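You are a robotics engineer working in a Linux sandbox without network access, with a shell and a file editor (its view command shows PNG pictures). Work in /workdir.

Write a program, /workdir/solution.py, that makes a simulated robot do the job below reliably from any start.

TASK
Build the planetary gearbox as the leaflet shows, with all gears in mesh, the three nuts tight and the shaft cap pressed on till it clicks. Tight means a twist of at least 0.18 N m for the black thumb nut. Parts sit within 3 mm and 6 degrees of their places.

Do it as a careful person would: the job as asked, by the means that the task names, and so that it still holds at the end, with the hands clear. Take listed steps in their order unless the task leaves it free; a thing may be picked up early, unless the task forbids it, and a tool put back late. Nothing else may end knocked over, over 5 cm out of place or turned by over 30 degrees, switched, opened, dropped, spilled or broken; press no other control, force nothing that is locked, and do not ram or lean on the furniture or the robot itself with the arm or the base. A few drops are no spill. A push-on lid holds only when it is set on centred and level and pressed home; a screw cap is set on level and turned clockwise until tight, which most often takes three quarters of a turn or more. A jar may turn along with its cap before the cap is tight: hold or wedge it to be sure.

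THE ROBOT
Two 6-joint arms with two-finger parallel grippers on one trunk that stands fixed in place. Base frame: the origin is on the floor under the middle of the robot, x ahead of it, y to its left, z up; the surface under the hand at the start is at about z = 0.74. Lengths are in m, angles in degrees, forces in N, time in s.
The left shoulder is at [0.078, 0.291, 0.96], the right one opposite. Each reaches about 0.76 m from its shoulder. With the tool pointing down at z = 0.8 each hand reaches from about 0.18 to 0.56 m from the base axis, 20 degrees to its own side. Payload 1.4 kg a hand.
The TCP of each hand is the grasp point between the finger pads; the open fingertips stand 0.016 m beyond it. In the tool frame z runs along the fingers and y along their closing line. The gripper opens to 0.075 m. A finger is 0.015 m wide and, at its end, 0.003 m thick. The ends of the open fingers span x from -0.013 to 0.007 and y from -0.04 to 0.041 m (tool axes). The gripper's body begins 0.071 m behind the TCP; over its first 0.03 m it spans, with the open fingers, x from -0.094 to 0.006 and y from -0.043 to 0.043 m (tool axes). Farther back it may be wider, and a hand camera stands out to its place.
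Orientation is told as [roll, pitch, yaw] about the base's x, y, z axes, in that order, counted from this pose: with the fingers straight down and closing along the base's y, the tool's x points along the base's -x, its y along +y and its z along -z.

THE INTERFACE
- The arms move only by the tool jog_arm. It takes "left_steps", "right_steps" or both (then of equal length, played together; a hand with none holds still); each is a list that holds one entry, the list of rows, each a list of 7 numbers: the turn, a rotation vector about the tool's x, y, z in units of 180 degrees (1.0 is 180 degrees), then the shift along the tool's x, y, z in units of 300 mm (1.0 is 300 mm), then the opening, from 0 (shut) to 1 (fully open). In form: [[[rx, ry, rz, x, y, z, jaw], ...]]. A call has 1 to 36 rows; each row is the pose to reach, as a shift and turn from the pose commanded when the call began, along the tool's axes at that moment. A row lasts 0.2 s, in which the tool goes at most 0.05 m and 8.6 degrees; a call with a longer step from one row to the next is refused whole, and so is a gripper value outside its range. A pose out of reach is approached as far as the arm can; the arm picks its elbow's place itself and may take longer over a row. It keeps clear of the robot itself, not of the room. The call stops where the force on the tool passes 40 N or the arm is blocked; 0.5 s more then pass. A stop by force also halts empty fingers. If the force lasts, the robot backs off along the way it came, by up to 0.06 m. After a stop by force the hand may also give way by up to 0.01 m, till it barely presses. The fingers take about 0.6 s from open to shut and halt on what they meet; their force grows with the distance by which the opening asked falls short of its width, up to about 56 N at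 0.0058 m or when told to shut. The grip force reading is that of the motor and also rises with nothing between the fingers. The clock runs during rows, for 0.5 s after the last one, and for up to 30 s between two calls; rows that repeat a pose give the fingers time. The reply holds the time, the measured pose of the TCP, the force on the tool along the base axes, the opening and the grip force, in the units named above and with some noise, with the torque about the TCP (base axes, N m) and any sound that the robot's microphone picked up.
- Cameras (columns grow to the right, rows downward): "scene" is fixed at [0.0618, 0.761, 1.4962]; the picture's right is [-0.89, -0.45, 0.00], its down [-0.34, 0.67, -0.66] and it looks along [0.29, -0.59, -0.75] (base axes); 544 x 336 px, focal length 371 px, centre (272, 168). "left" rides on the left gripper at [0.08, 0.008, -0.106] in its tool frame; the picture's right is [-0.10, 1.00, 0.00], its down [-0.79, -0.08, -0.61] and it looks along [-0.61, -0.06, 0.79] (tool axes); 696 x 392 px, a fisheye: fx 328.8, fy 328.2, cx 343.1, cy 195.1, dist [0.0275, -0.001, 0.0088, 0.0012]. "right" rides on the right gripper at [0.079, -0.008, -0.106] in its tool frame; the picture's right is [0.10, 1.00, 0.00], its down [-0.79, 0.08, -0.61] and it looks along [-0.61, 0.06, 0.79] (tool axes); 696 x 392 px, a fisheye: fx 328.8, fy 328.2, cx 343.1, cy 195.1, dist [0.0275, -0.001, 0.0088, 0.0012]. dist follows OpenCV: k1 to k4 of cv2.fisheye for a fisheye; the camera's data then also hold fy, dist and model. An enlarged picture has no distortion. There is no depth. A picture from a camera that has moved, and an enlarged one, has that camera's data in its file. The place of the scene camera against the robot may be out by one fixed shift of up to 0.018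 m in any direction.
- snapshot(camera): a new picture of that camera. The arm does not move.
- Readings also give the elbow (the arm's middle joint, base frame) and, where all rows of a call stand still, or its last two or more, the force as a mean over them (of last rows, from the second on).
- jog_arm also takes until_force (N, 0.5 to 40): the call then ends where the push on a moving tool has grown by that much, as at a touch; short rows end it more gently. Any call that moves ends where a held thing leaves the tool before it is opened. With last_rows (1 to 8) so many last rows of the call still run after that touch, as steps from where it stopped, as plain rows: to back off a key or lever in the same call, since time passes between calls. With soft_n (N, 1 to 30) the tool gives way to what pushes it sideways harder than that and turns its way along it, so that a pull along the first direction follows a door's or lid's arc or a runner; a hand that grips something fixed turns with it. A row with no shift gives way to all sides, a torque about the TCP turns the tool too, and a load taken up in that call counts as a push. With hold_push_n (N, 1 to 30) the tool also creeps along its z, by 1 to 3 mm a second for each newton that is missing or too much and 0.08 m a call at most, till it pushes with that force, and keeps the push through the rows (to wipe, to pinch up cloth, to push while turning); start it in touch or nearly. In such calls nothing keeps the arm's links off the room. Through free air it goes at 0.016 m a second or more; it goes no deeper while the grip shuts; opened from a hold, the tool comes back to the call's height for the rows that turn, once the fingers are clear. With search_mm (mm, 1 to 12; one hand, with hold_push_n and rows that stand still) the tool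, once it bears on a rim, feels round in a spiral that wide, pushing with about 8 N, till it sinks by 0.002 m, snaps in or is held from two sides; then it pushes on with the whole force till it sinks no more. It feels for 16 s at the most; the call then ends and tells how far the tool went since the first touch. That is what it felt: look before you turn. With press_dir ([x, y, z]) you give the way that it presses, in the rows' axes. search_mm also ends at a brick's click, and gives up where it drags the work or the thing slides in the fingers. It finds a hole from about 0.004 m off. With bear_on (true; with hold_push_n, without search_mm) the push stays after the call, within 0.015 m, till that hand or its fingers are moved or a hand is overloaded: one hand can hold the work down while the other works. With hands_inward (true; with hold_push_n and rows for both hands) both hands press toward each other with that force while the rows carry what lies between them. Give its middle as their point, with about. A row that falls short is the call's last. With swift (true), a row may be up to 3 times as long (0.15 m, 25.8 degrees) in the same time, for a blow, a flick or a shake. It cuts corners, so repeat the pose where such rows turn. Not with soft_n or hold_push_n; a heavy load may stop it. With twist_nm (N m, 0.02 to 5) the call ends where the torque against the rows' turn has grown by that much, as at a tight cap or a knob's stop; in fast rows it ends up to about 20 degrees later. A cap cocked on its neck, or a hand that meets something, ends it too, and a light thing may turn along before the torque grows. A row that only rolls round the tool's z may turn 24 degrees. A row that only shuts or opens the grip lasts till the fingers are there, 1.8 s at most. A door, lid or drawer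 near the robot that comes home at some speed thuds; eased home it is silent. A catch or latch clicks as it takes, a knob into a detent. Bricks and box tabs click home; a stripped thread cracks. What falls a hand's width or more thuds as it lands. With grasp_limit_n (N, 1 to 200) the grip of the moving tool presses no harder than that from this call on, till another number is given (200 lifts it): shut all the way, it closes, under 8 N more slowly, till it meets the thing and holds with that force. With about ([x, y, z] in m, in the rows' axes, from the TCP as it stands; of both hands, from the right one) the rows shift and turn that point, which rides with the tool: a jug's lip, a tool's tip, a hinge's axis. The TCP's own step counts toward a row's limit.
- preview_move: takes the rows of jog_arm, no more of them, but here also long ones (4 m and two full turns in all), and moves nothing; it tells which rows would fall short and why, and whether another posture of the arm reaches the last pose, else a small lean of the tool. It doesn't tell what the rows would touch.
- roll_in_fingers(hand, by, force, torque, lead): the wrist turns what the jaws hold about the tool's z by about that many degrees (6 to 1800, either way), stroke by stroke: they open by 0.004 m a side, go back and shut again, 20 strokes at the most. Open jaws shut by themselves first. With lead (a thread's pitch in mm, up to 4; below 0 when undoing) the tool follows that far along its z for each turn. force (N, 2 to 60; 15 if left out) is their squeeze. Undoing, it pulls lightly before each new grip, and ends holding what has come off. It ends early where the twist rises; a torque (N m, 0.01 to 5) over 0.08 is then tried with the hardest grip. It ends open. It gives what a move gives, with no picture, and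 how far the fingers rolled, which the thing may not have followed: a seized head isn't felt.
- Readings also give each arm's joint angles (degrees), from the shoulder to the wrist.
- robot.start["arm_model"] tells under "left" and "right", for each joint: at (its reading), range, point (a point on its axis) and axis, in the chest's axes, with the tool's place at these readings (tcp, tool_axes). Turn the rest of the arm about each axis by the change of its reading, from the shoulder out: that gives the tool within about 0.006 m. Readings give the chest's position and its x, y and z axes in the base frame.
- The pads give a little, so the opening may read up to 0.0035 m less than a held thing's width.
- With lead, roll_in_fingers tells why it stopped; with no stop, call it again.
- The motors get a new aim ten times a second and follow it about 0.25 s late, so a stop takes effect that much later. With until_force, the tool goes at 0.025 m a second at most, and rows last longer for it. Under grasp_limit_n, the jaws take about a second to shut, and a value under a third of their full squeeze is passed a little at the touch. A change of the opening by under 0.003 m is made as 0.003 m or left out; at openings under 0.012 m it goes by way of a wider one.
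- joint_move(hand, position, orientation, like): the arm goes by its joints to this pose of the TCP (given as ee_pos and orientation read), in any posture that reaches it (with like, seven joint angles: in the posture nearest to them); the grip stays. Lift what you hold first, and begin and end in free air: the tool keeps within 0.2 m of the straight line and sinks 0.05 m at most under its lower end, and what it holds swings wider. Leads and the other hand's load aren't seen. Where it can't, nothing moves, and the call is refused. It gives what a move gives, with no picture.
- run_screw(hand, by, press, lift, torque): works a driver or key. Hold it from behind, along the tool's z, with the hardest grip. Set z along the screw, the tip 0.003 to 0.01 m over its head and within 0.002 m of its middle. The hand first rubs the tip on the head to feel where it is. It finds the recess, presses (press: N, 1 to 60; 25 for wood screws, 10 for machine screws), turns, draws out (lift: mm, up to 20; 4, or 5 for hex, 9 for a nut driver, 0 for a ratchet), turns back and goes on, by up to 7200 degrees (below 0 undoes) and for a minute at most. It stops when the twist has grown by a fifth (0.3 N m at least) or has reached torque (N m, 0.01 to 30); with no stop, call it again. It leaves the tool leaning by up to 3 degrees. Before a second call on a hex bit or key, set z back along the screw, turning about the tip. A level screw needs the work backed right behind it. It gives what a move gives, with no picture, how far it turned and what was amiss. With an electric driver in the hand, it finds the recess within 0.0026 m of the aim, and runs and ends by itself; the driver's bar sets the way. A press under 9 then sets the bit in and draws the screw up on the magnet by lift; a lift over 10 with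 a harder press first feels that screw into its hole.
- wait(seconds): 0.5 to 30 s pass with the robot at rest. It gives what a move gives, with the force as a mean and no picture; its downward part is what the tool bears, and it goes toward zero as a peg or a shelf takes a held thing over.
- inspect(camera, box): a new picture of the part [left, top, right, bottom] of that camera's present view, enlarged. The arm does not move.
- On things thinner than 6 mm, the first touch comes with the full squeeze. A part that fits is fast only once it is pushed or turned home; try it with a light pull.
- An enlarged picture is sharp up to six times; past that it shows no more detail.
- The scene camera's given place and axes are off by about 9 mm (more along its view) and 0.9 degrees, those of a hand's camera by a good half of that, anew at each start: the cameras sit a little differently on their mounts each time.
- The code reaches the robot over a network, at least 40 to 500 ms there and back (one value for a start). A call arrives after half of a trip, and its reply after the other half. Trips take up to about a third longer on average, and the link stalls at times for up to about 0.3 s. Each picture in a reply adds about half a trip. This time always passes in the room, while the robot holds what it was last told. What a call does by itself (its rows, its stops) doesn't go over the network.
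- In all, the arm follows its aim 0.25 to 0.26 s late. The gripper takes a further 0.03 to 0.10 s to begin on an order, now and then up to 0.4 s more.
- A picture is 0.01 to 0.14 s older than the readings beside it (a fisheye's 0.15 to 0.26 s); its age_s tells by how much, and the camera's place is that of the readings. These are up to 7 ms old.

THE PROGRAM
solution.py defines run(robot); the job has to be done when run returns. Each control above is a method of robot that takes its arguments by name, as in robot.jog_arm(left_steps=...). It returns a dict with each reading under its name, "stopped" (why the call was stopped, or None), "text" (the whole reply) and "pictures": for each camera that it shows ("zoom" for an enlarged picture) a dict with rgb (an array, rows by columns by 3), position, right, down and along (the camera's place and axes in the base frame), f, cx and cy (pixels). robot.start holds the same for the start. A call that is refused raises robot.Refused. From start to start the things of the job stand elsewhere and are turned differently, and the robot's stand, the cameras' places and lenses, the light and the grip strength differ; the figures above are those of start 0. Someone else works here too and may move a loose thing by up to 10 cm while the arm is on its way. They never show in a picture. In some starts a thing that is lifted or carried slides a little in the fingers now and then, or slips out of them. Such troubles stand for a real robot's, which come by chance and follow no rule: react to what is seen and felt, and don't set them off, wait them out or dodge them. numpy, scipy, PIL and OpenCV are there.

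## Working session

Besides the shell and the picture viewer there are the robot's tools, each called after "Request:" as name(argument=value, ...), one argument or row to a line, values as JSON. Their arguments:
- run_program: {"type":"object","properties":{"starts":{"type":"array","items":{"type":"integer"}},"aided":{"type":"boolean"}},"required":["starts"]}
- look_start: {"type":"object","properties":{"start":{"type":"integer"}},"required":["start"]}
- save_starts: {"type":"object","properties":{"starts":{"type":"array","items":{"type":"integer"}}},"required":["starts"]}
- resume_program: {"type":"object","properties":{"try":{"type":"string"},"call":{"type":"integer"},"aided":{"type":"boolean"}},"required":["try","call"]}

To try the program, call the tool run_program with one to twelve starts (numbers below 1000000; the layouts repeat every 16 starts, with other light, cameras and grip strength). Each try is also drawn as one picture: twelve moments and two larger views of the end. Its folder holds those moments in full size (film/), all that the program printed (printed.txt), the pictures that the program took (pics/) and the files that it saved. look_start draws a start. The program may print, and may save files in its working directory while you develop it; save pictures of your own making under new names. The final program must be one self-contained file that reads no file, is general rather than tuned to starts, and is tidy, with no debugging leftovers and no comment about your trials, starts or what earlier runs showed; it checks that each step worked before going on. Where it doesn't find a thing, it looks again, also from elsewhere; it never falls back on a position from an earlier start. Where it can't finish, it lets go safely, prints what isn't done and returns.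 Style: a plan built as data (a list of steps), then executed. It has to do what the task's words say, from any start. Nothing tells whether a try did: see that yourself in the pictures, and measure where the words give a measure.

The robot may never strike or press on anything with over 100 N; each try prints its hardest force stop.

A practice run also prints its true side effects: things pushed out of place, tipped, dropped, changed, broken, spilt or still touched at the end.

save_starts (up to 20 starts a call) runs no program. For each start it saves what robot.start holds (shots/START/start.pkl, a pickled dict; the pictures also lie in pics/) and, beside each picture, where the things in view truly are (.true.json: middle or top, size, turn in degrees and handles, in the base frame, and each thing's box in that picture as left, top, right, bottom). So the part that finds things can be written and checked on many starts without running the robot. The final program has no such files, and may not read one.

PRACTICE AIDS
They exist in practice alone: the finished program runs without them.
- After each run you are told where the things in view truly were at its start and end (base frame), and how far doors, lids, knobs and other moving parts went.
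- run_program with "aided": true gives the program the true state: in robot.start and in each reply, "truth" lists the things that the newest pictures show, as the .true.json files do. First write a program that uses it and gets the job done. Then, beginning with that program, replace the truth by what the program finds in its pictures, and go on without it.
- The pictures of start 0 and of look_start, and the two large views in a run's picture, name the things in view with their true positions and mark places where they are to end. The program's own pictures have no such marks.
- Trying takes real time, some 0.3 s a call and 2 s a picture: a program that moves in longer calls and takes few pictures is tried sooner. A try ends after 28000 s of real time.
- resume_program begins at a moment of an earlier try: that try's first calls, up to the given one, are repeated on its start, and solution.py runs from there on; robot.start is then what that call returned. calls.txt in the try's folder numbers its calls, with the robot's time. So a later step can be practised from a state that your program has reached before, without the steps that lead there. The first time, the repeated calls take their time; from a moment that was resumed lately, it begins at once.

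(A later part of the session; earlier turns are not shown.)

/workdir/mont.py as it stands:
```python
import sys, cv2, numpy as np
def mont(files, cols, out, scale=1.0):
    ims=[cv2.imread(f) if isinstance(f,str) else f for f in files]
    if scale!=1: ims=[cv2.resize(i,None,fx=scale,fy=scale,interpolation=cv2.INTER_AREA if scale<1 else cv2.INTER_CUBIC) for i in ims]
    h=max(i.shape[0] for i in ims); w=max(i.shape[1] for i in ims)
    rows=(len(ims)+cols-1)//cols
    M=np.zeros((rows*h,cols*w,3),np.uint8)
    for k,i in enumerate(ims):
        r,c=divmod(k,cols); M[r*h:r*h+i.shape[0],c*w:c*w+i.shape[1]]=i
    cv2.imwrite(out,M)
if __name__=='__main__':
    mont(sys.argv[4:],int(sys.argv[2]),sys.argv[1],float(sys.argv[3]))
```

View /workdir/v/m.png

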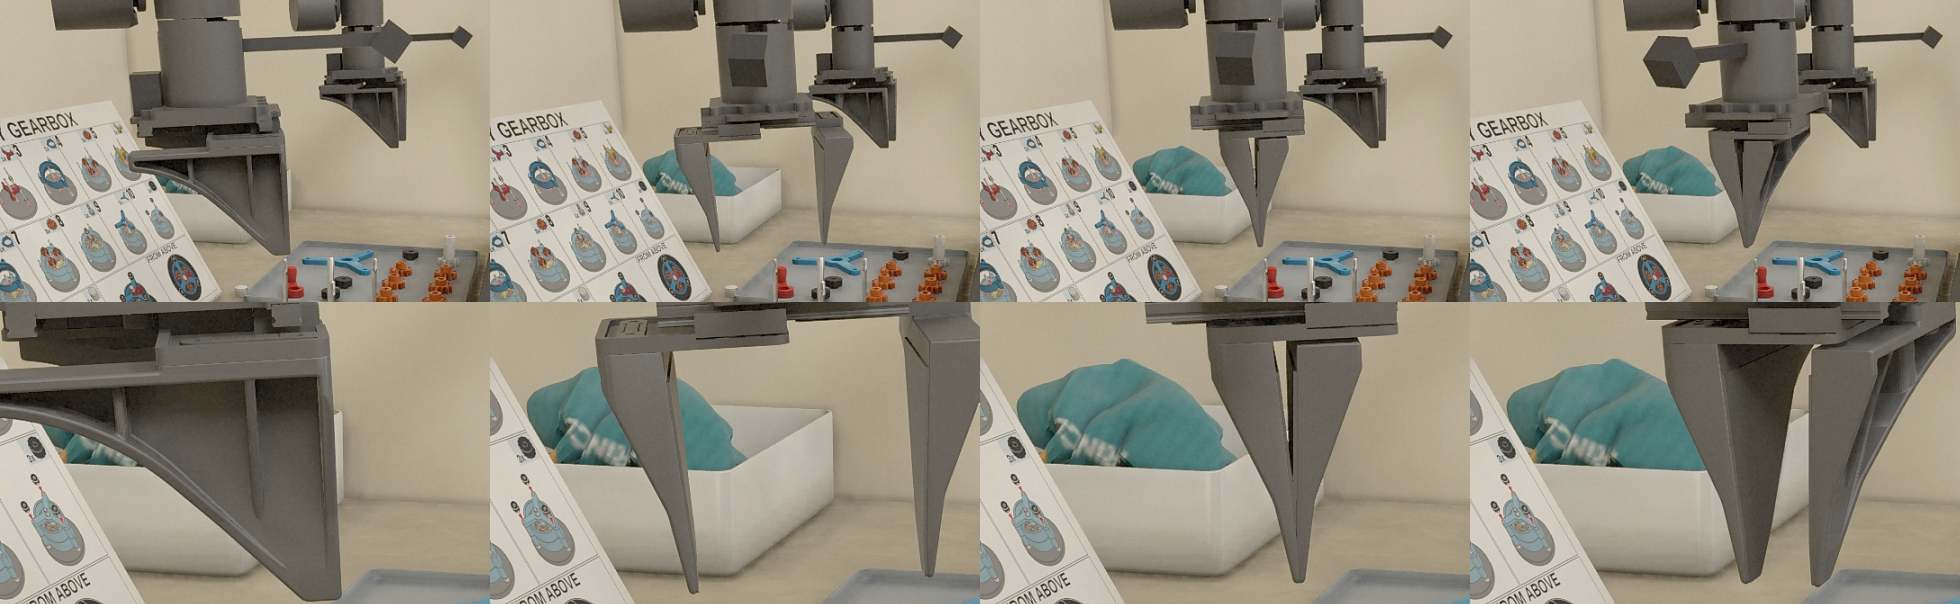

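View /workdir/v/m2.png

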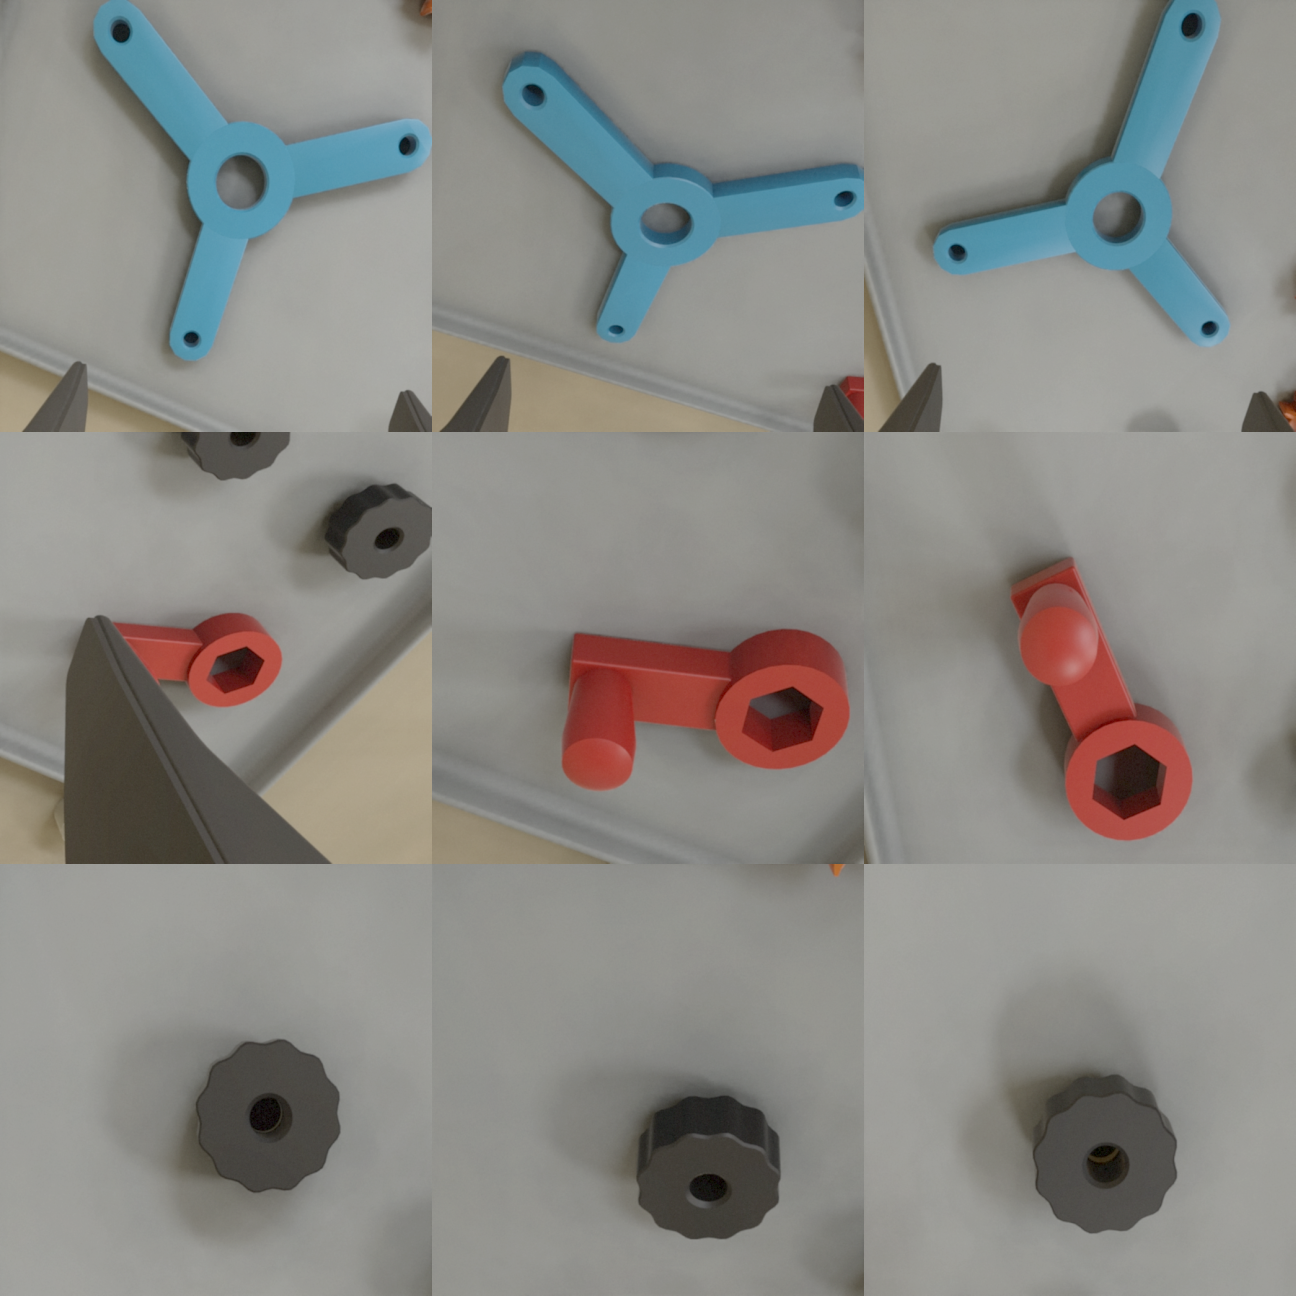

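```bash
mkdir -p /workdir/src && cd /workdir && cat > src/a_geom.py <<'E'
import itertools

import cv2
import numpy as np
from scipy.spatial.transform import Rotation

# ------------------------------------------------------------------ poses (4 x 4, mm, degrees)

UP = np.array([0.0, 0.0, 1.0])


def pose(xyz=(0, 0, 0), turn=None):
    m = np.eye(4)
    m[:3, 3] = xyz
    if turn is not None:
        m[:3, :3] = turn
    return m


def spin(degrees):
    """Rotation matrix of a rotation vector given in degrees."""
    return Rotation.from_rotvec(np.asarray(degrees, float), degrees=True).as_matrix()


def rotvec(turn):
    return Rotation.from_matrix(turn[:3, :3]).as_rotvec(degrees=True)


def upright(xyz, yaw=0.0):
    return pose(xyz, spin(UP * yaw))


def inverse(m):
    return pose(-m[:3, :3].T @ m[:3, 3], m[:3, :3].T)


def apply(m, points):
    return np.asarray(points, float) @ m[:3, :3].T + m[:3, 3]


def shifted(m, xyz):
    return pose(m[:3, 3] + xyz, m[:3, :3])


def turned(m, degrees, about):
    """The pose m turned by a rotation vector about a point."""
    r = spin(degrees)
    return pose(about + r @ (m[:3, 3] - about), r @ m[:3, :3])


def difference(m, reference):
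    """Shift and turn that take the reference to m, along the reference's axes."""
    d = inverse(reference) @ m
    return np.r_[d[:3, 3], rotvec(d)]


def nudged(m, step):
    return m @ pose(step[:3], spin(step[3:]))


def yaw_of(m):
    return np.degrees(np.arctan2(m[1, 0] - m[0, 1], m[0, 0] + m[1, 1]))


def lean_of(m):
    return np.degrees(np.arccos(np.clip(m[2, 2], -1, 1)))


def wrap(angle, period=360.0):
    return (angle + period / 2) % period - period / 2


def polar(radius, degrees):
    a = np.radians(degrees)
    return np.stack([radius * np.cos(a), radius * np.sin(a)], -1)


def norm(v):
    return np.linalg.norm(v, axis=-1)
E
cat > src/b_shape.py <<'E'
# ------------------------------------------------------------------ shapes made of upright slabs


def circle(radius, at=(0, 0)):
    return polar(radius, np.linspace(0, 360, int(24 + 2 * radius), endpoint=False)) + at


def hole(radius, at=(0, 0)):
    return circle(radius, at)[::-1]


def rotated(loop, degrees):
    return np.asarray(loop, float) @ spin(UP * degrees)[:2, :2].T


class Slab:
    """Outlines (anticlockwise) and holes (clockwise) extruded from z0 to z1."""
    CELL = 0.25

    def __init__(self, loops, z0, z1, bevel=0.5, step=1.0, tone=0, seen=True):
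        self.loops = [np.asarray(loop, float) for loop in loops]
        self.z0, self.z1, self.bevel, self.step, self.tone, self.seen = z0, z1, bevel, step, tone, seen
        corners = np.vstack(self.loops)
        self.low = corners.min(0) - 1
        self.size = np.ceil((corners.max(0) + 1 - self.low) / self.CELL).astype(int)
        self.mask = np.zeros(self.size[::-1], np.uint8)
        cv2.fillPoly(self.mask, [np.round((loop - self.low) / self.CELL * 16).astype(np.int32)
                                 for loop in self.loops], 1, shift=4)
        self.core = cv2.erode(self.mask, cv2.getStructuringElement(cv2.MORPH_ELLIPSE, (5, 5)))
        self.middle = (corners.min(0) + corners.max(0)) / 2
        self.radius = norm(corners - self.middle).max()

    def covers(self, xy, mask):
        i = np.clip(((xy - self.low) / self.CELL + 0.5).astype(int), 0, self.size - 1)
        return mask[i[..., 1], i[..., 0]] > 0

    def holds(self, p):
        return (p[:, 2] > self.z0) & (p[:, 2] < self.z1) & self.covers(p[:, :2], self.mask)

    def hides(self, p, eye):
        """Which of the points p lie behind this slab as seen from the eye."""
        hidden = np.zeros(len(p), bool)
        margin = 0.3 + self.bevel / 2
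        if self.z1 - self.z0 < 2 * margin:
            return hidden
        ray = eye - p
        rise = np.where(np.abs(ray[:, 2]) < 1e-6, 1e-6, ray[:, 2])
        ta, tb = (self.z0 + margin - p[:, 2]) / rise, (self.z1 - margin - p[:, 2]) / rise
        run = norm(ray[:, :2]) + 1e-6
        nearest = ((self.middle - p[:, :2]) * ray[:, :2]).sum(1) / run ** 2
        miss = norm(p[:, :2] + nearest[:, None] * ray[:, :2] - self.middle)
        half = np.sqrt(np.maximum(self.radius ** 2 - miss ** 2, 0)) / run
        t0 = np.maximum.reduce([np.minimum(ta, tb), nearest - half, np.zeros(len(p))])
        t1 = np.minimum.reduce([np.maximum(ta, tb), nearest + half, np.ones(len(p))])
        k = np.flatnonzero(t1 > t0)
        if len(k):
            count = int(np.clip(((t1 - t0) * run)[k].max() / 1.2, 4, 30))
            t = t0[k, None] + (t1 - t0)[k, None] * np.linspace(0, 1, count)
            hidden[k] = self.covers(p[k, None, :2] + t[..., None] * ray[k, None, :2], self.core).any(1)
        return hidden

    def rims(self):
        """Rows of point, outward normal, and +1 on the top rim or -1 on the bottom rim."""
        rows = []
        for loop in self.loops:
            side = np.roll(loop, -1, 0) - loop
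            ends = np.r_[0, np.cumsum(norm(side))]
            count = max(12, int(ends[-1] / self.step))
            s = (np.arange(count) + 0.5) * ends[-1] / count
            k = np.searchsorted(ends, s) - 1
            along = side[k] / norm(side[k])[:, None]
            out = np.c_[along[:, 1], -along[:, 0]]
            xy = loop[k] + along * (s - ends[k])[:, None] - out * self.bevel / 2
            for z, face in ((self.z1 - self.bevel / 2, 1), (self.z0 + self.bevel / 2, -1)):
                rows.append(np.c_[xy, np.full(count, z), out, np.zeros(count), np.full(count, face)])
        return np.vstack(rows)

    def flanks(self, eye):
        """Rows as in rims, with 0 last, along the upright edges of the silhouette."""
        rows = [np.zeros((0, 7))]
        z = np.arange(self.z0 + 1 + self.bevel, self.z1 - 0.5 - self.bevel, self.step)
        for loop in self.loops:
            side = np.roll(loop, -1, 0) - loop
            out = np.c_[side[:, 1], -side[:, 0]] / norm(side)[:, None]
            facing = ((eye[:2] - loop) * out).sum(1) > 0
            before = np.roll(out, 1, 0)
            convex = before[:, 0] * out[:, 1] - before[:, 1] * out[:, 0] > 0
            for k in np.flatnonzero((facing != np.roll(facing, 1)) & convex):
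                n = (out[k] + before[k]) / norm(out[k] + before[k])
                rows.append(np.c_[np.tile(loop[k], (len(z), 1)), z, np.tile([*n, 0, 0], (len(z), 1))])
        return np.vstack(rows)


class Shape:
    """A rigid part: its slabs, the turn after which it looks the same, and its colour."""

    def __init__(self, slabs, period=0, colour=None):
        self.slabs, self.period, self.colour = slabs, period, colour
        self.rims = [self.exposed(s, s.rims()) if s.seen else np.zeros((0, 7)) for s in slabs]
        self.radius = max(norm(np.vstack(s.loops)).max() for s in slabs)
        self.height = max(s.z1 for s in slabs)

    def exposed(self, slab, rows):
        probe = rows[:, :3] + rows[:, 3:6] * (0.4 + slab.bevel / 2) - np.outer(rows[:, 6], UP) * 0.3
        buried = np.zeros(len(rows), bool)
        for other in self.slabs:
            if other is not slab:
                buried |= other.holds(probe)
        return rows[~buried]

    def hides(self, p, eye):
        hidden = np.zeros(len(p), bool)
        for slab in self.slabs:
            k = np.flatnonzero(~hidden)
            hidden[k] = slab.hides(p[k], eye)
        return hidden

    def edges(self, eye):
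        """The edges in sight of the eye. Rows of point, normal, face, is-silhouette, slab number."""
        found = []
        for number, (slab, rims) in enumerate(zip(self.slabs, self.rims)):
            if not slab.seen:
                continue
            rows = np.vstack([rims, self.exposed(slab, slab.flanks(eye))])
            ray = eye - rows[:, :3]
            wall = (ray * rows[:, 3:6]).sum(1) > 0
            face = ray[:, 2] * rows[:, 6] > 0
            flank = rows[:, 6] == 0
            found.append(np.c_[rows, flank | (wall != face), np.full(len(rows), number)][wall | face | flank])
        rows = np.vstack(found)
        return rows[~self.hides(rows[:, :3] + 0.15 * rows[:, 3:6], eye)]
E
cat > src/d_fit.py <<'E'
# ------------------------------------------------------------------ fitting shapes to pictures


class View:
    """A picture without distortion, and the camera's pose when it was taken."""

    def __init__(self, rgb, f, cx, cy, camera):
        self.rgb = np.asarray(rgb, np.float32)
        self.f, self.centre, self.camera = f, np.array([cx, cy]), camera
        grey = self.rgb.mean(2, keepdims=True)
        scale = 1 / max(np.percentile(grey, 85), 40)
        self.signal = cv2.GaussianBlur(np.dstack([grey, self.rgb - grey]) * scale, (0, 0), 1.0)
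        self.fields = {}

    def project(self, points):
        p = apply(inverse(self.camera), points)
        return self.f * p[..., :2] / np.maximum(p[..., 2:], 1) + self.centre

    def ray(self, pixel):
        return self.camera[:3, :3] @ np.r_[(np.asarray(pixel) - self.centre) / self.f, 1]

    def on_level(self, pixel, z):
        ray, eye = self.ray(pixel), self.camera[:3, 3]
        return eye + ray * (z - eye[2]) / ray[2]

    def inside(self, pixels, margin=4):
        return ((pixels > margin) & (pixels < np.array(self.rgb.shape[1::-1]) - 1 - margin)).all(-1)

    def scale_at(self, point):
        """Pixels to the millimetre."""
        return self.f / apply(inverse(self.camera), point)[2]

    def directions(self, shrink):
        """Edge directions (as doubled angles) of the picture made smaller, fading with weak contrast."""
        if shrink not in self.fields:
            small = cv2.GaussianBlur(self.signal, (0, 0), 0.5 * shrink)[::shrink, ::shrink]
            gx, gy = (cv2.Sobel(small, cv2.CV_32F, *d, scale=1 / 8) for d in ((1, 0), (0, 1)))
            c, s = (gx * gx - gy * gy).sum(2), 2 * (gx * gy).sum(2)
            strength = np.hypot(c, s)
            fade = 1 / (np.sqrt(strength + 1e-9) * (np.sqrt(strength) + 0.03))
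            self.fields[shrink] = [cv2.GaussianBlur(a * fade, (0, 0), 0.7) for a in (c, s)]
        return self.fields[shrink]


class Outline:
    """The edges of a posed shape that a view should show, less those that other bodies hide."""

    def __init__(self, view, shape, at, others=()):
        eye = view.camera[:3, 3]
        rows = shape.edges(apply(inverse(at), eye))
        world = apply(at, rows[:, :3])
        keep = view.inside(view.project(world))
        for other, other_at in others:
            k = np.flatnonzero(keep)
            keep[k] = ~other.hides(apply(inverse(other_at), world[k]), apply(inverse(other_at), eye))
        self.view, self.rows = view, rows[keep]
        self.points, self.out, face = self.rows[:, :3], self.rows[:, 3:6], self.rows[:, 6]
        self.along = np.where(face[:, None] == 0, UP, np.cross(UP, self.out))
        tones = np.array([slab.tone for slab in shape.slabs])
        self.tone = tones[self.rows[:, 8].astype(int)] * self.rows[:, 7]
        self.weight = np.where(self.rows[:, 7] > 0, 1.0, 0.4)
        self.place(at)

    def place(self, at):
        self.pixels = self.view.project(apply(at, self.points))
        d = self.view.project(apply(at, self.points + 0.05 * self.along)) - self.pixels
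        self.normals = np.c_[d[:, 1], -d[:, 0]] / (norm(d)[:, None] + 1e-9)
        away = self.view.project(apply(at, self.points + 0.05 * (self.out + np.outer(self.rows[:, 6], UP))))
        self.normals *= np.where(((away - self.pixels) * self.normals).sum(1) < 0, -1, 1)[:, None]

    def slopes(self, at):
        """How far each edge moves across itself, in pixels, for each unit of a nudge of the pose."""
        columns = [self.view.project(apply(nudged(at, 0.01 * e), self.points)) - self.pixels for e in np.eye(6)]
        return np.stack([(c * self.normals).sum(1) for c in columns], 1) / 0.01

    def peaks(self, reach):
        """Edges of the picture within reach across each edge of the shape: their offsets and strengths."""
        s = np.arange(-reach - 2, reach + 3, dtype=np.float32)
        at = self.pixels[:, None] + s[None, :, None] * self.normals[:, None]
        side = self.normals[:, None, ::-1] * [1.5, -1.5]
        strip = sum(cv2.remap(self.view.signal, (at + k * side).astype(np.float32), None, cv2.INTER_LINEAR,
                              borderMode=cv2.BORDER_REPLICATE) for k in (-1, 0, 1)) / 3
        change = (strip[:, 2:] - strip[:, :-2]) / 2
        g = norm(change)
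        a, b, c = g[:, :-2], g[:, 1:-1], g[:, 2:]
        offset = s[2:-2] + 0.5 * (a - c) / np.minimum(a - 2 * b + c, -1e-9)
        peak = (b >= a) & (b > c)
        strength = np.where(peak, b * b / (b * b + 0.015 ** 2) * (b / b.max(1, keepdims=True).clip(1e-6)) ** 0.5, 0)
        wrong_way = change[:, 1:-1, 0] * self.tone[:, None] > 0
        return np.where(peak, offset, 0), np.where(wrong_way, 0.15 * strength, strength)


class Fit:
    """A pose found in a view, its spread (covariance of a nudge), and the share of edges that agree."""

    def __init__(self, at, spread, score, count):
        self.at, self.spread, self.score, self.count = at, spread, score, count


def spread_of(shift, turn):
    return np.diag(np.r_[np.broadcast_to(shift, 3), np.broadcast_to(turn, 3)].astype(float) ** 2)


def match(offsets, strengths, width):
    """For each edge the offset that it is drawn to, and how sure that is."""
    likely = strengths * np.exp(-0.5 * (offsets / width) ** 2)
    best = likely.argmax(1)[:, None]
    top = np.take_along_axis(likely, best, 1)[:, 0]
    return np.take_along_axis(offsets, best, 1)[:, 0], top * top / (likely.sum(1) + 0.1)


def refine(view, shape, at, prior, spread, others=(), reach=1.5):
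    """Pulls a shape's edges onto the picture's from within reach (mm), weighed against a prior pose."""
    firm = np.linalg.inv(spread)
    scale = view.scale_at(at[:3, 3])
    information, score, count = firm, 0.0, 0
    for width in np.geomspace(max(reach * scale, 2.0), max(0.12 * scale, 0.9), 5):
        outline = Outline(view, shape, at, others)
        count = len(outline.points)
        if count < 20:
            return Fit(at, spread, 0.0, count)
        for _ in range(3):
            offsets, strengths = outline.peaks(int(2.5 * width + 2))
            offset, sure = match(offsets, strengths, width)
            slopes = outline.slopes(at)
            weight = sure * outline.weight / (0.1 * scale + 0.3) ** 2 * min(0.25, 60 / count)
            information = slopes.T @ (slopes * weight[:, None]) + firm
            at = nudged(at, np.linalg.solve(information, slopes.T @ (weight * offset) - firm @ difference(at, prior)))
            outline.place(at)
        near = (strengths * (np.abs(offsets) < max(1.5, 0.25 * scale))).max(1)
        score = (near * outline.weight).sum() / outline.weight.sum()
    return Fit(at, np.linalg.inv(information), score, count)


def search(view, shape, at, reach, yaws=(0,), others=(), keep=3):
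    """The likeliest poses among shifts across the line of sight (mm) and turns about the shape's axis."""
    scale = view.scale_at(at[:3, 3])
    shrink = max(1, int(round(scale * np.clip(shape.radius / 30, 0.45, 1.3))))
    fields = view.directions(shrink)
    span = int(np.ceil(reach * scale / shrink))
    padded = [np.pad(a, span + 1) for a in fields]
    found = []
    for yaw in yaws:
        trial = at @ upright((0, 0, 0), yaw)
        outline = Outline(view, shape, trial, others)
        if len(outline.points) < 20:
            continue
        cells = np.round(outline.pixels / shrink).astype(int)
        low, size = cells.min(0), np.ptp(cells, axis=0) + 1
        nx, ny = outline.normals.T
        total = 0
        for field, value in zip(padded, (nx * nx - ny * ny, 2 * nx * ny)):
            stencil = np.zeros(size[::-1], np.float32)
            np.add.at(stencil, tuple((cells - low).T[::-1]), value * outline.weight / outline.weight.sum())
            window = field[low[1] + 1:low[1] + size[1] + 2 * span + 1, low[0] + 1:low[0] + size[0] + 2 * span + 1]
            total = total + cv2.matchTemplate(window, stencil, cv2.TM_CCORR)
        tops = np.argwhere(total == cv2.dilate(total, np.ones((7, 7))))
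        for y, x in sorted(tops, key=lambda t: -total[tuple(t)])[:keep]:
            across = view.camera[:3, :2] @ (np.array([x - span, y - span]) * shrink / scale)
            found.append((total[y, x], yaw, shifted(trial, across)))
    chosen = []
    for score, yaw, trial in sorted(found, key=lambda f: -f[0]):
        if len(chosen) < keep and not any(norm(trial[:3, 3] - t[:3, 3]) < 3 and abs(wrap(yaw - y, shape.period or 360)) < 9
                                          for y, t in chosen):
            chosen.append((yaw, trial))
    return [trial for _, trial in chosen]
E
cat > src/c_parts.py <<'E'
# ------------------------------------------------------------------ the kit (mm; z = 0 is a part's underside)
POST_CIRCLE=66.0
THIRDS=(0,120,240)
PLATE=12.0
def tick(a, r0, r1, w): return rotated([(r0,-w),(r1,-w),(r1,w),(r0,w)],a)
def base_shape(ph=0):
    return Shape([Slab([circle(75)],0,PLATE,1.0,3.0,-1),
      Slab([circle(4)],PLATE,110,1.0,2.0)]+
      [Slab([circle(3,polar(POST_CIRCLE,a))],PLATE,100,1.0,2.0) for a in THIRDS],120)
E
cat > load.py <<'E'
import glob,pickle,sys
for _f in sorted(glob.glob('/workdir/src/[a-y]_*.py')): exec(compile(open(_f).read(),_f,'exec'))
from mont import mont
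def view_of(p):
    R=np.c_[p['right'],p['down'],p['along']]; u,s,vt=np.linalg.svd(R)
    return View(p['rgb'],p['f'],p['cx'],p['cy'],pose(np.array(p['position'])*1000,u@vt))
def draw(view,items,scale=1,gamma=0.7,crop=None):
    im=(255*(view.rgb[...,::-1]/255)**gamma).astype(np.uint8)
    if scale!=1: im=cv2.resize(im,None,fx=scale,fy=scale,interpolation=cv2.INTER_CUBIC)
    im=np.ascontiguousarray(im); allp=[]
    for k,(shape,at) in enumerate(items):
        o=Outline(view,shape,at,[it for j,it in enumerate(items) if j!=k]); allp.append(o.pixels)
        for p,sil in zip(o.pixels,o.rows[:,7]):
            cv2.circle(im,tuple(int(v) for v in ((p+0.5)*scale-0.5)*16),14,(0,255,0) if sil else (255,0,255),-1,cv2.LINE_AA,4)
    if crop and len(allp[0]):
        lo=np.maximum(allp[0].min(0)-15,0)*scale; hi=(allp[0].max(0)+15)*scale
        im=im[int(lo[1]):int(hi[1]),int(lo[0]):int(hi[0])]; s=crop/max(im.shape[:2]); im=cv2.resize(im,None,fx=s,fy=s,interpolation=cv2.INTER_AREA if s<1 else cv2.INTER_CUBIC)
    return im
E
cat > t1.py <<'E'
from load import *
import time
np.set_printoptions(precision=2,suppress=True,linewidth=150)
L=[e for e in pickle.load(open('runs/004_start0/log.pkl','rb')) if e['tag']=='base']
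S=base_shape(); ims=[]
for e in L:
    v=view_of(e['pic']); at=upright([459,153,740],10); t=time.time()
    fs=[refine(v,S,c,c,spread_of(15,5),reach=4) for c in search(v,S,at,40,np.arange(-12,13,4))]
    f=max(fs,key=lambda f:f.score); print(difference(f.at,at),round(f.score,2),f.count,round(time.time()-t,2))
    ims.append(draw(v,[(S,f.at)]))
mont([ims[i] for i in (0,2,3,6)],2,'v/m.png',1)
E
python3 t1.py
```

```text
[ 10.05 -16.17   2.17  -0.74   0.14  -1.64] 0.48 582 0.16
[  8.32 -14.82   0.97  -1.18  -1.53  -5.38] 0.48 570 0.16
[  7.67 -20.27  15.78  -1.57  -1.95 -13.57] 0.54 550 0.16
[  2.71 -16.02  20.    -1.59  -2.19   2.65] 0.59 570 0.16
[  2.76 -18.31   5.28  -1.01  -1.84  -4.38] 0.56 595 0.17
[  0.5  -14.01   5.53  -0.51  -1.96  -4.94] 0.53 552 0.16
[ 16.41 -15.28  10.43  -1.68  -2.39  -0.24] 0.49 581 0.17
[ 17.5  -10.96  10.72  -1.22  -3.62   0.68] 0.5 598 0.17
[  7.41 -23.19   2.42  -1.44  -1.18   0.49] 0.38 599 0.17
[ 12.05 -12.08   9.45  -0.55  -2.4    5.2 ] 0.57 574 0.17
[ 10.71 -21.8   10.51  -1.4   -1.5    2.86] 0.53 591 0.16
[  8.49 -18.8    7.16  -1.31  -1.58   3.  ] 0.55 602 0.17
```

View /workdir/v/m.png

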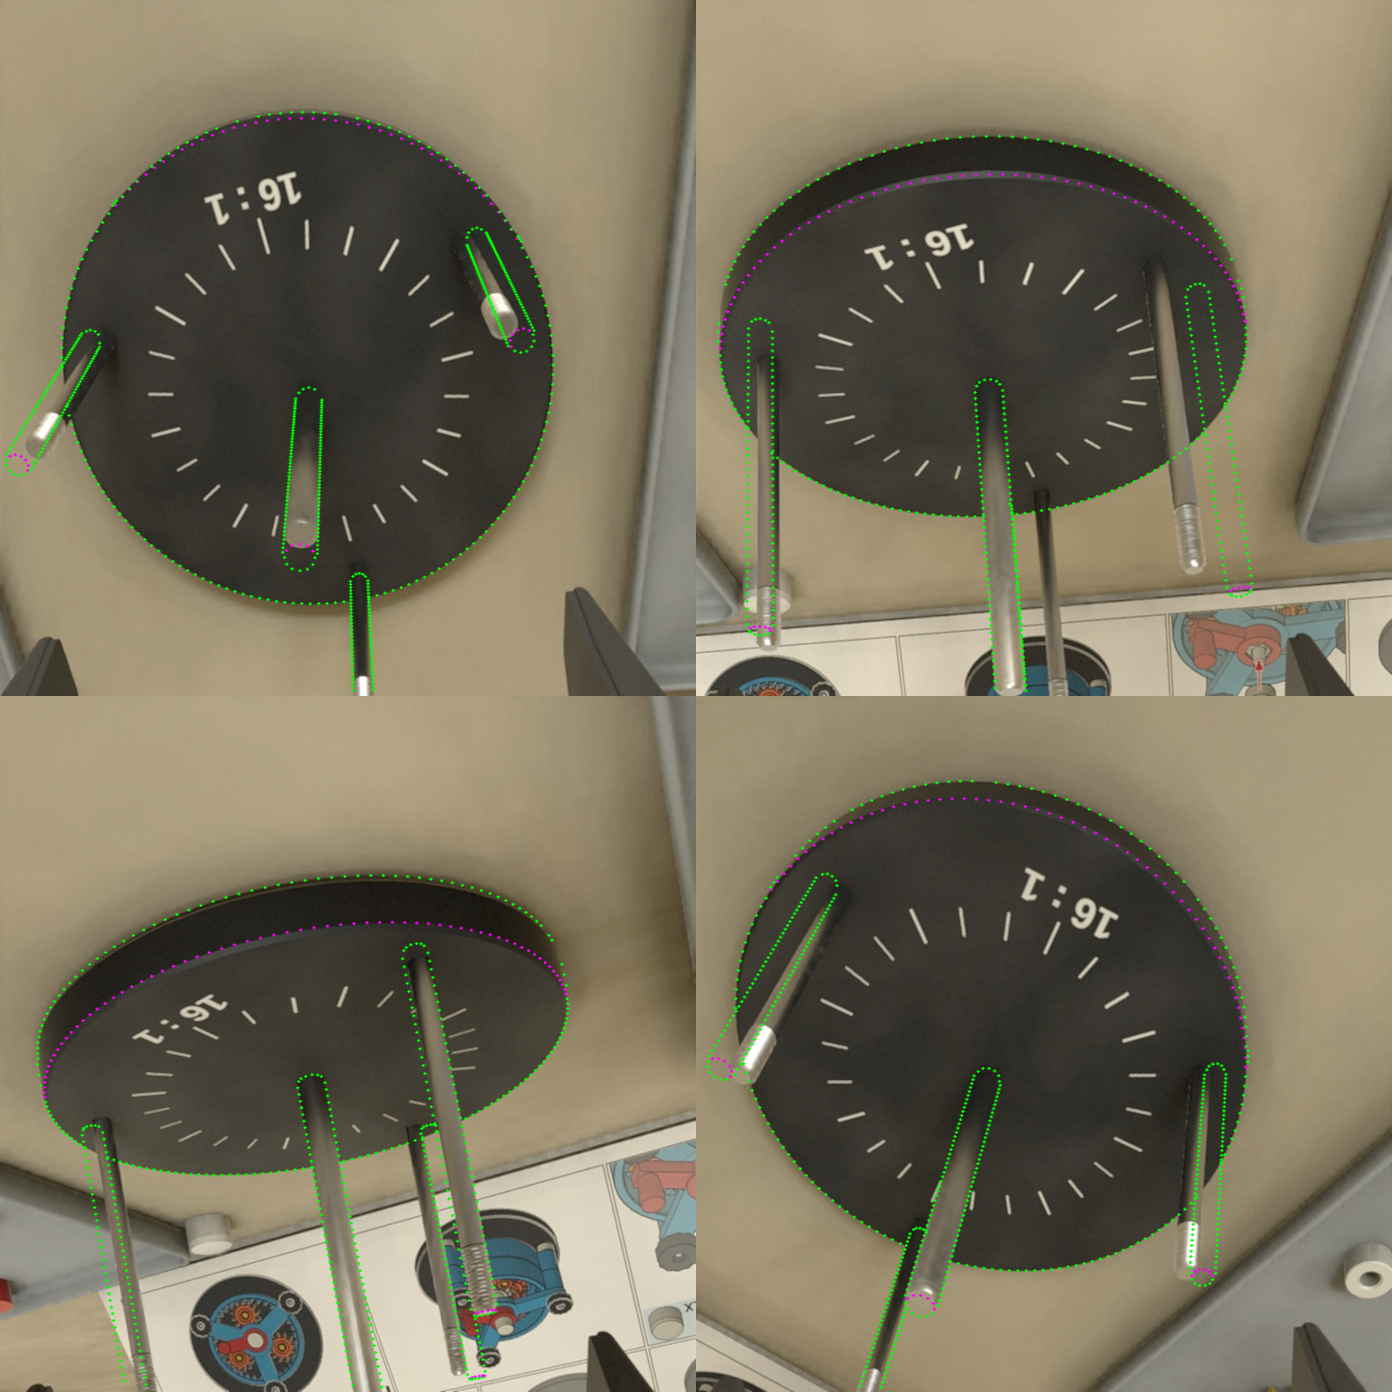

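```bash
cd /workdir && cat >> load.py <<'E'
from scipy.spatial import cKDTree
np.set_printoptions(precision=2,suppress=True,linewidth=170)
def solve_shape(make,par,views,ats,free,reach=(2,1,0.6,0.4,0.3,0.3),prior=None,psig=1.5,others=None,verbose=True):
    """joint Gauss-Newton on shape parameters and one pose per view; prior: list of (mean,spread)"""
    par=dict(par); p0=dict(par); ats=list(ats)
    for R in reach:
        S=make(par); Sd=[make({**par,k:par[k]+0.05}) for k in free]; n=len(free)
        H=np.zeros((n+6*len(views),)*2); g=np.zeros(len(H)); sc=[]
        for i,v in enumerate(views):
            ot=others[i] if others else ()
            pm,ps=prior[i] if prior else (ats[i],spread_of(10,3))
            f=refine(v,S,ats[i],pm,ps,ot,reach=R); ats[i]=at=f.at; sc.append(f.score)
            o=Outline(v,S,at,ot); s=v.scale_at(at[:3,3]); w=max(R*s*0.7,1)
            off,sure=match(*o.peaks(int(2.5*w+2)),w); W=sure*o.weight/(0.1*s+0.3)**2*0.25
            J=np.zeros((len(off),len(H))); J[:,n+6*i:n+6*i+6]=o.slopes(at)
            key=lambda r:np.c_[r[:,:3],r[:,3:5]*2,r[:,6]*10,r[:,8]*100]
            for k,S2 in enumerate(Sd):
                r2=S2.edges(apply(inverse(at),v.camera[:3,3])); d,j=cKDTree(key(r2)).query(key(o.rows))
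                dp=r2[j,:3]-o.points; nn=o.out+r2[j,3:6]; nn/=norm(nn)[:,None]
                dp=(dp*nn).sum(1)[:,None]*nn+np.outer(dp[:,2]*np.abs(o.rows[:,6]),UP)
                dp[norm(dp)>0.2]=0
                J[:,k]=((v.project(apply(at,o.points+dp))-o.pixels)*o.normals).sum(1)/0.05
            H+=J.T@(J*W[:,None]); g+=J.T@(W*off); F=np.linalg.inv(ps)
            H[n+6*i:n+6*i+6,n+6*i:n+6*i+6]+=F; g[n+6*i:n+6*i+6]-=F@difference(at,pm)
        for k,name in enumerate(free): H[k,k]+=1/psig**2; g[k]-=(par[name]-p0[name])/psig**2
        x=np.linalg.solve(H,g); sd=np.sqrt(np.diag(np.linalg.inv(H)))
        for k,name in enumerate(free): par[name]+=x[k]
        ats=[nudged(a,x[n+6*i:n+6*i+6]) for i,a in enumerate(ats)]
    if verbose: print('  '.join(f'{k}={par[k]:.2f}({sd[j]:.2f})' for j,k in enumerate(free)),'| scores',np.round(sc,2))
    return par,ats
E
cat > t1.py <<'E'
from load import *
L=[e for e in pickle.load(open('runs/004_start0/log.pkl','rb')) if e['tag']=='base']
def mk(p):
    return Shape([Slab([circle(75)],0,p['h'],1.5,3.0,-1),
      Slab([circle(p['rs'])],p['h'],p['hs'],1.5,2.0)]+
      [Slab([circle(p['rp'],polar(p['R'],a))],p['h'],p['hp'],1.5,2.0) for a in THIRDS]+
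      [Slab([tick(a+p['ph'],p['t0'],p['t2'] if k%3==0 else p['t1'],p['tw']) for k,a in enumerate(range(60,420,15))],p['h'],p['h']+0.01,0,1.0,1)],120)
par=dict(h=11,rs=4,hs=108,rp=3,R=62.5,hp=96,t0=41,t1=48,t2=50,tw=0.45,ph=0)
S=mk(par); V=[view_of(e['pic']) for e in L]; A=[]
at=upright([459,153,740],10)
for v in V:
    fs=[refine(v,S,c,c,spread_of(15,3),reach=r) for c in search(v,S,at,40,np.arange(-6,7,3)) for r in (2,4)]
    f=max(fs,key=lambda f:f.score); A.append(f.at)
par,A=solve_shape(mk,par,V,A,list(par),psig=3)
par,A=solve_shape(mk,par,V,A,list(par),psig=3)
S=mk(par)
for v,a,e in zip(V,A,L):
    cam=at@inverse(a)@v.camera
    print(difference(a,at),'cam err world',cam[:3,3]-v.camera[:3,3],rotvec(cam@inverse(v.camera)),'camframe',difference(cam,v.camera))
mont([draw(V[i],[(S,A[i])]) for i in (0,2)],2,'v/m.png',1)
E
python3 t1.py
```

```text
h=11.58(0.06)  rs=3.97(0.01)  hs=107.66(0.13)  rp=2.73(0.01)  R=61.53(0.02)  hp=97.64(0.09)  t0=41.58(0.04)  t1=48.67(0.06)  t2=48.66(0.09)  tw=0.42(0.01)  ph=0.01(0.02) | scores [0.79 0.76 0.84 0.87 0.77 0.79 0.78 0.78 0.8  0.78 0.78 0.78]
h=11.57(0.06)  rs=3.97(0.01)  hs=107.63(0.13)  rp=2.73(0.01)  R=61.52(0.02)  hp=97.65(0.09)  t0=41.58(0.04)  t1=48.68(0.06)  t2=48.72(0.09)  tw=0.41(0.01)  ph=0.01(0.02) | scores [0.79 0.76 0.85 0.87 0.77 0.79 0.78 0.79 0.8  0.78 0.78 0.79]
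[  9.25 -15.86   3.04  -1.42  -1.78  -1.1 ] cam err world [-1.41  6.06  1.06] [1.09 2.   1.1 ] camframe [ 5.89 -0.89 -2.07  2.09  1.39 -0.32]
[  7.9  -14.65   2.68  -1.31  -1.65  -1.06] cam err world [-0.8   6.09  0.45] [1.   1.85 1.06] camframe [ 5.98 -0.76 -1.25  1.92  1.32 -0.35]
[  6.14 -19.82  17.22  -1.84  -1.95  -0.79] cam err world [-1.86  9.56 -6.11] [1.47 2.24 0.79] camframe [ 9.02 -7.08 -0.79  2.39  0.97  1.07]
[  1.44 -15.37  21.32  -1.3   -2.02  -0.58] cam err world [ 0.    9.86 -8.78] [0.93 2.21 0.58] camframe [  7.39 -10.36  -3.52   2.46   0.15   0.01]
[  2.07 -17.69   7.45  -0.8   -1.61  -1.  ] cam err world [ 2.12 11.99 -2.38] [0.51 1.73 1.  ] camframe [ 6.22 -9.92 -4.12  1.43 -0.47 -1.4 ]
[  0.24 -13.5    7.51  -0.46  -1.86  -0.9 ] cam err world [ 6.48 11.46 -5.04] [0.13 1.91 0.9 ] camframe [  1.52 -13.84  -2.19  -0.12  -1.04  -1.84]
[ 15.45 -15.28  12.21  -1.61  -2.65  -0.95] cam err world [-2.52  3.6  -3.86] [1.13 2.89 0.95] camframe [ 4.98 -2.52  1.76  1.62  2.52  1.24]
[ 16.52 -11.25  13.23  -1.43  -3.09  -1.1 ] cam err world [ 1.    1.1  -7.25] [0.88 3.3  1.1 ] camframe [ 1.47 -3.86  6.14 -0.22  3.24  1.52]
[  6.19 -22.96   4.51  -2.13  -1.35  -1.25] cam err world [-0.34  8.41 -1.2 ] [1.86 1.69 1.25] camframe [ 7.46 -3.45  2.2   1.99  1.57  1.21]
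[ 11.1  -11.37  11.2   -0.52  -2.57  -1.1 ] cam err world [-2.97  5.25 -2.26] [0.07 2.62 1.1 ] camframe [ 5.01 -2.8  -2.93  2.14  1.29 -1.35]
[  9.62 -21.22  12.57  -1.41  -1.73  -0.88] cam err world [-1.82  8.43 -2.74] [1.09 1.95 0.88] camframe [ 6.52 -5.94 -2.04  2.32  0.59 -0.2 ]
[  7.67 -18.36   8.87  -1.37  -1.78  -0.9 ] cam err world [-1.86  8.75 -1.48] [1.04 1.99 0.9 ] camframe [ 6.98 -5.03 -2.86  2.34  0.57 -0.24]
```

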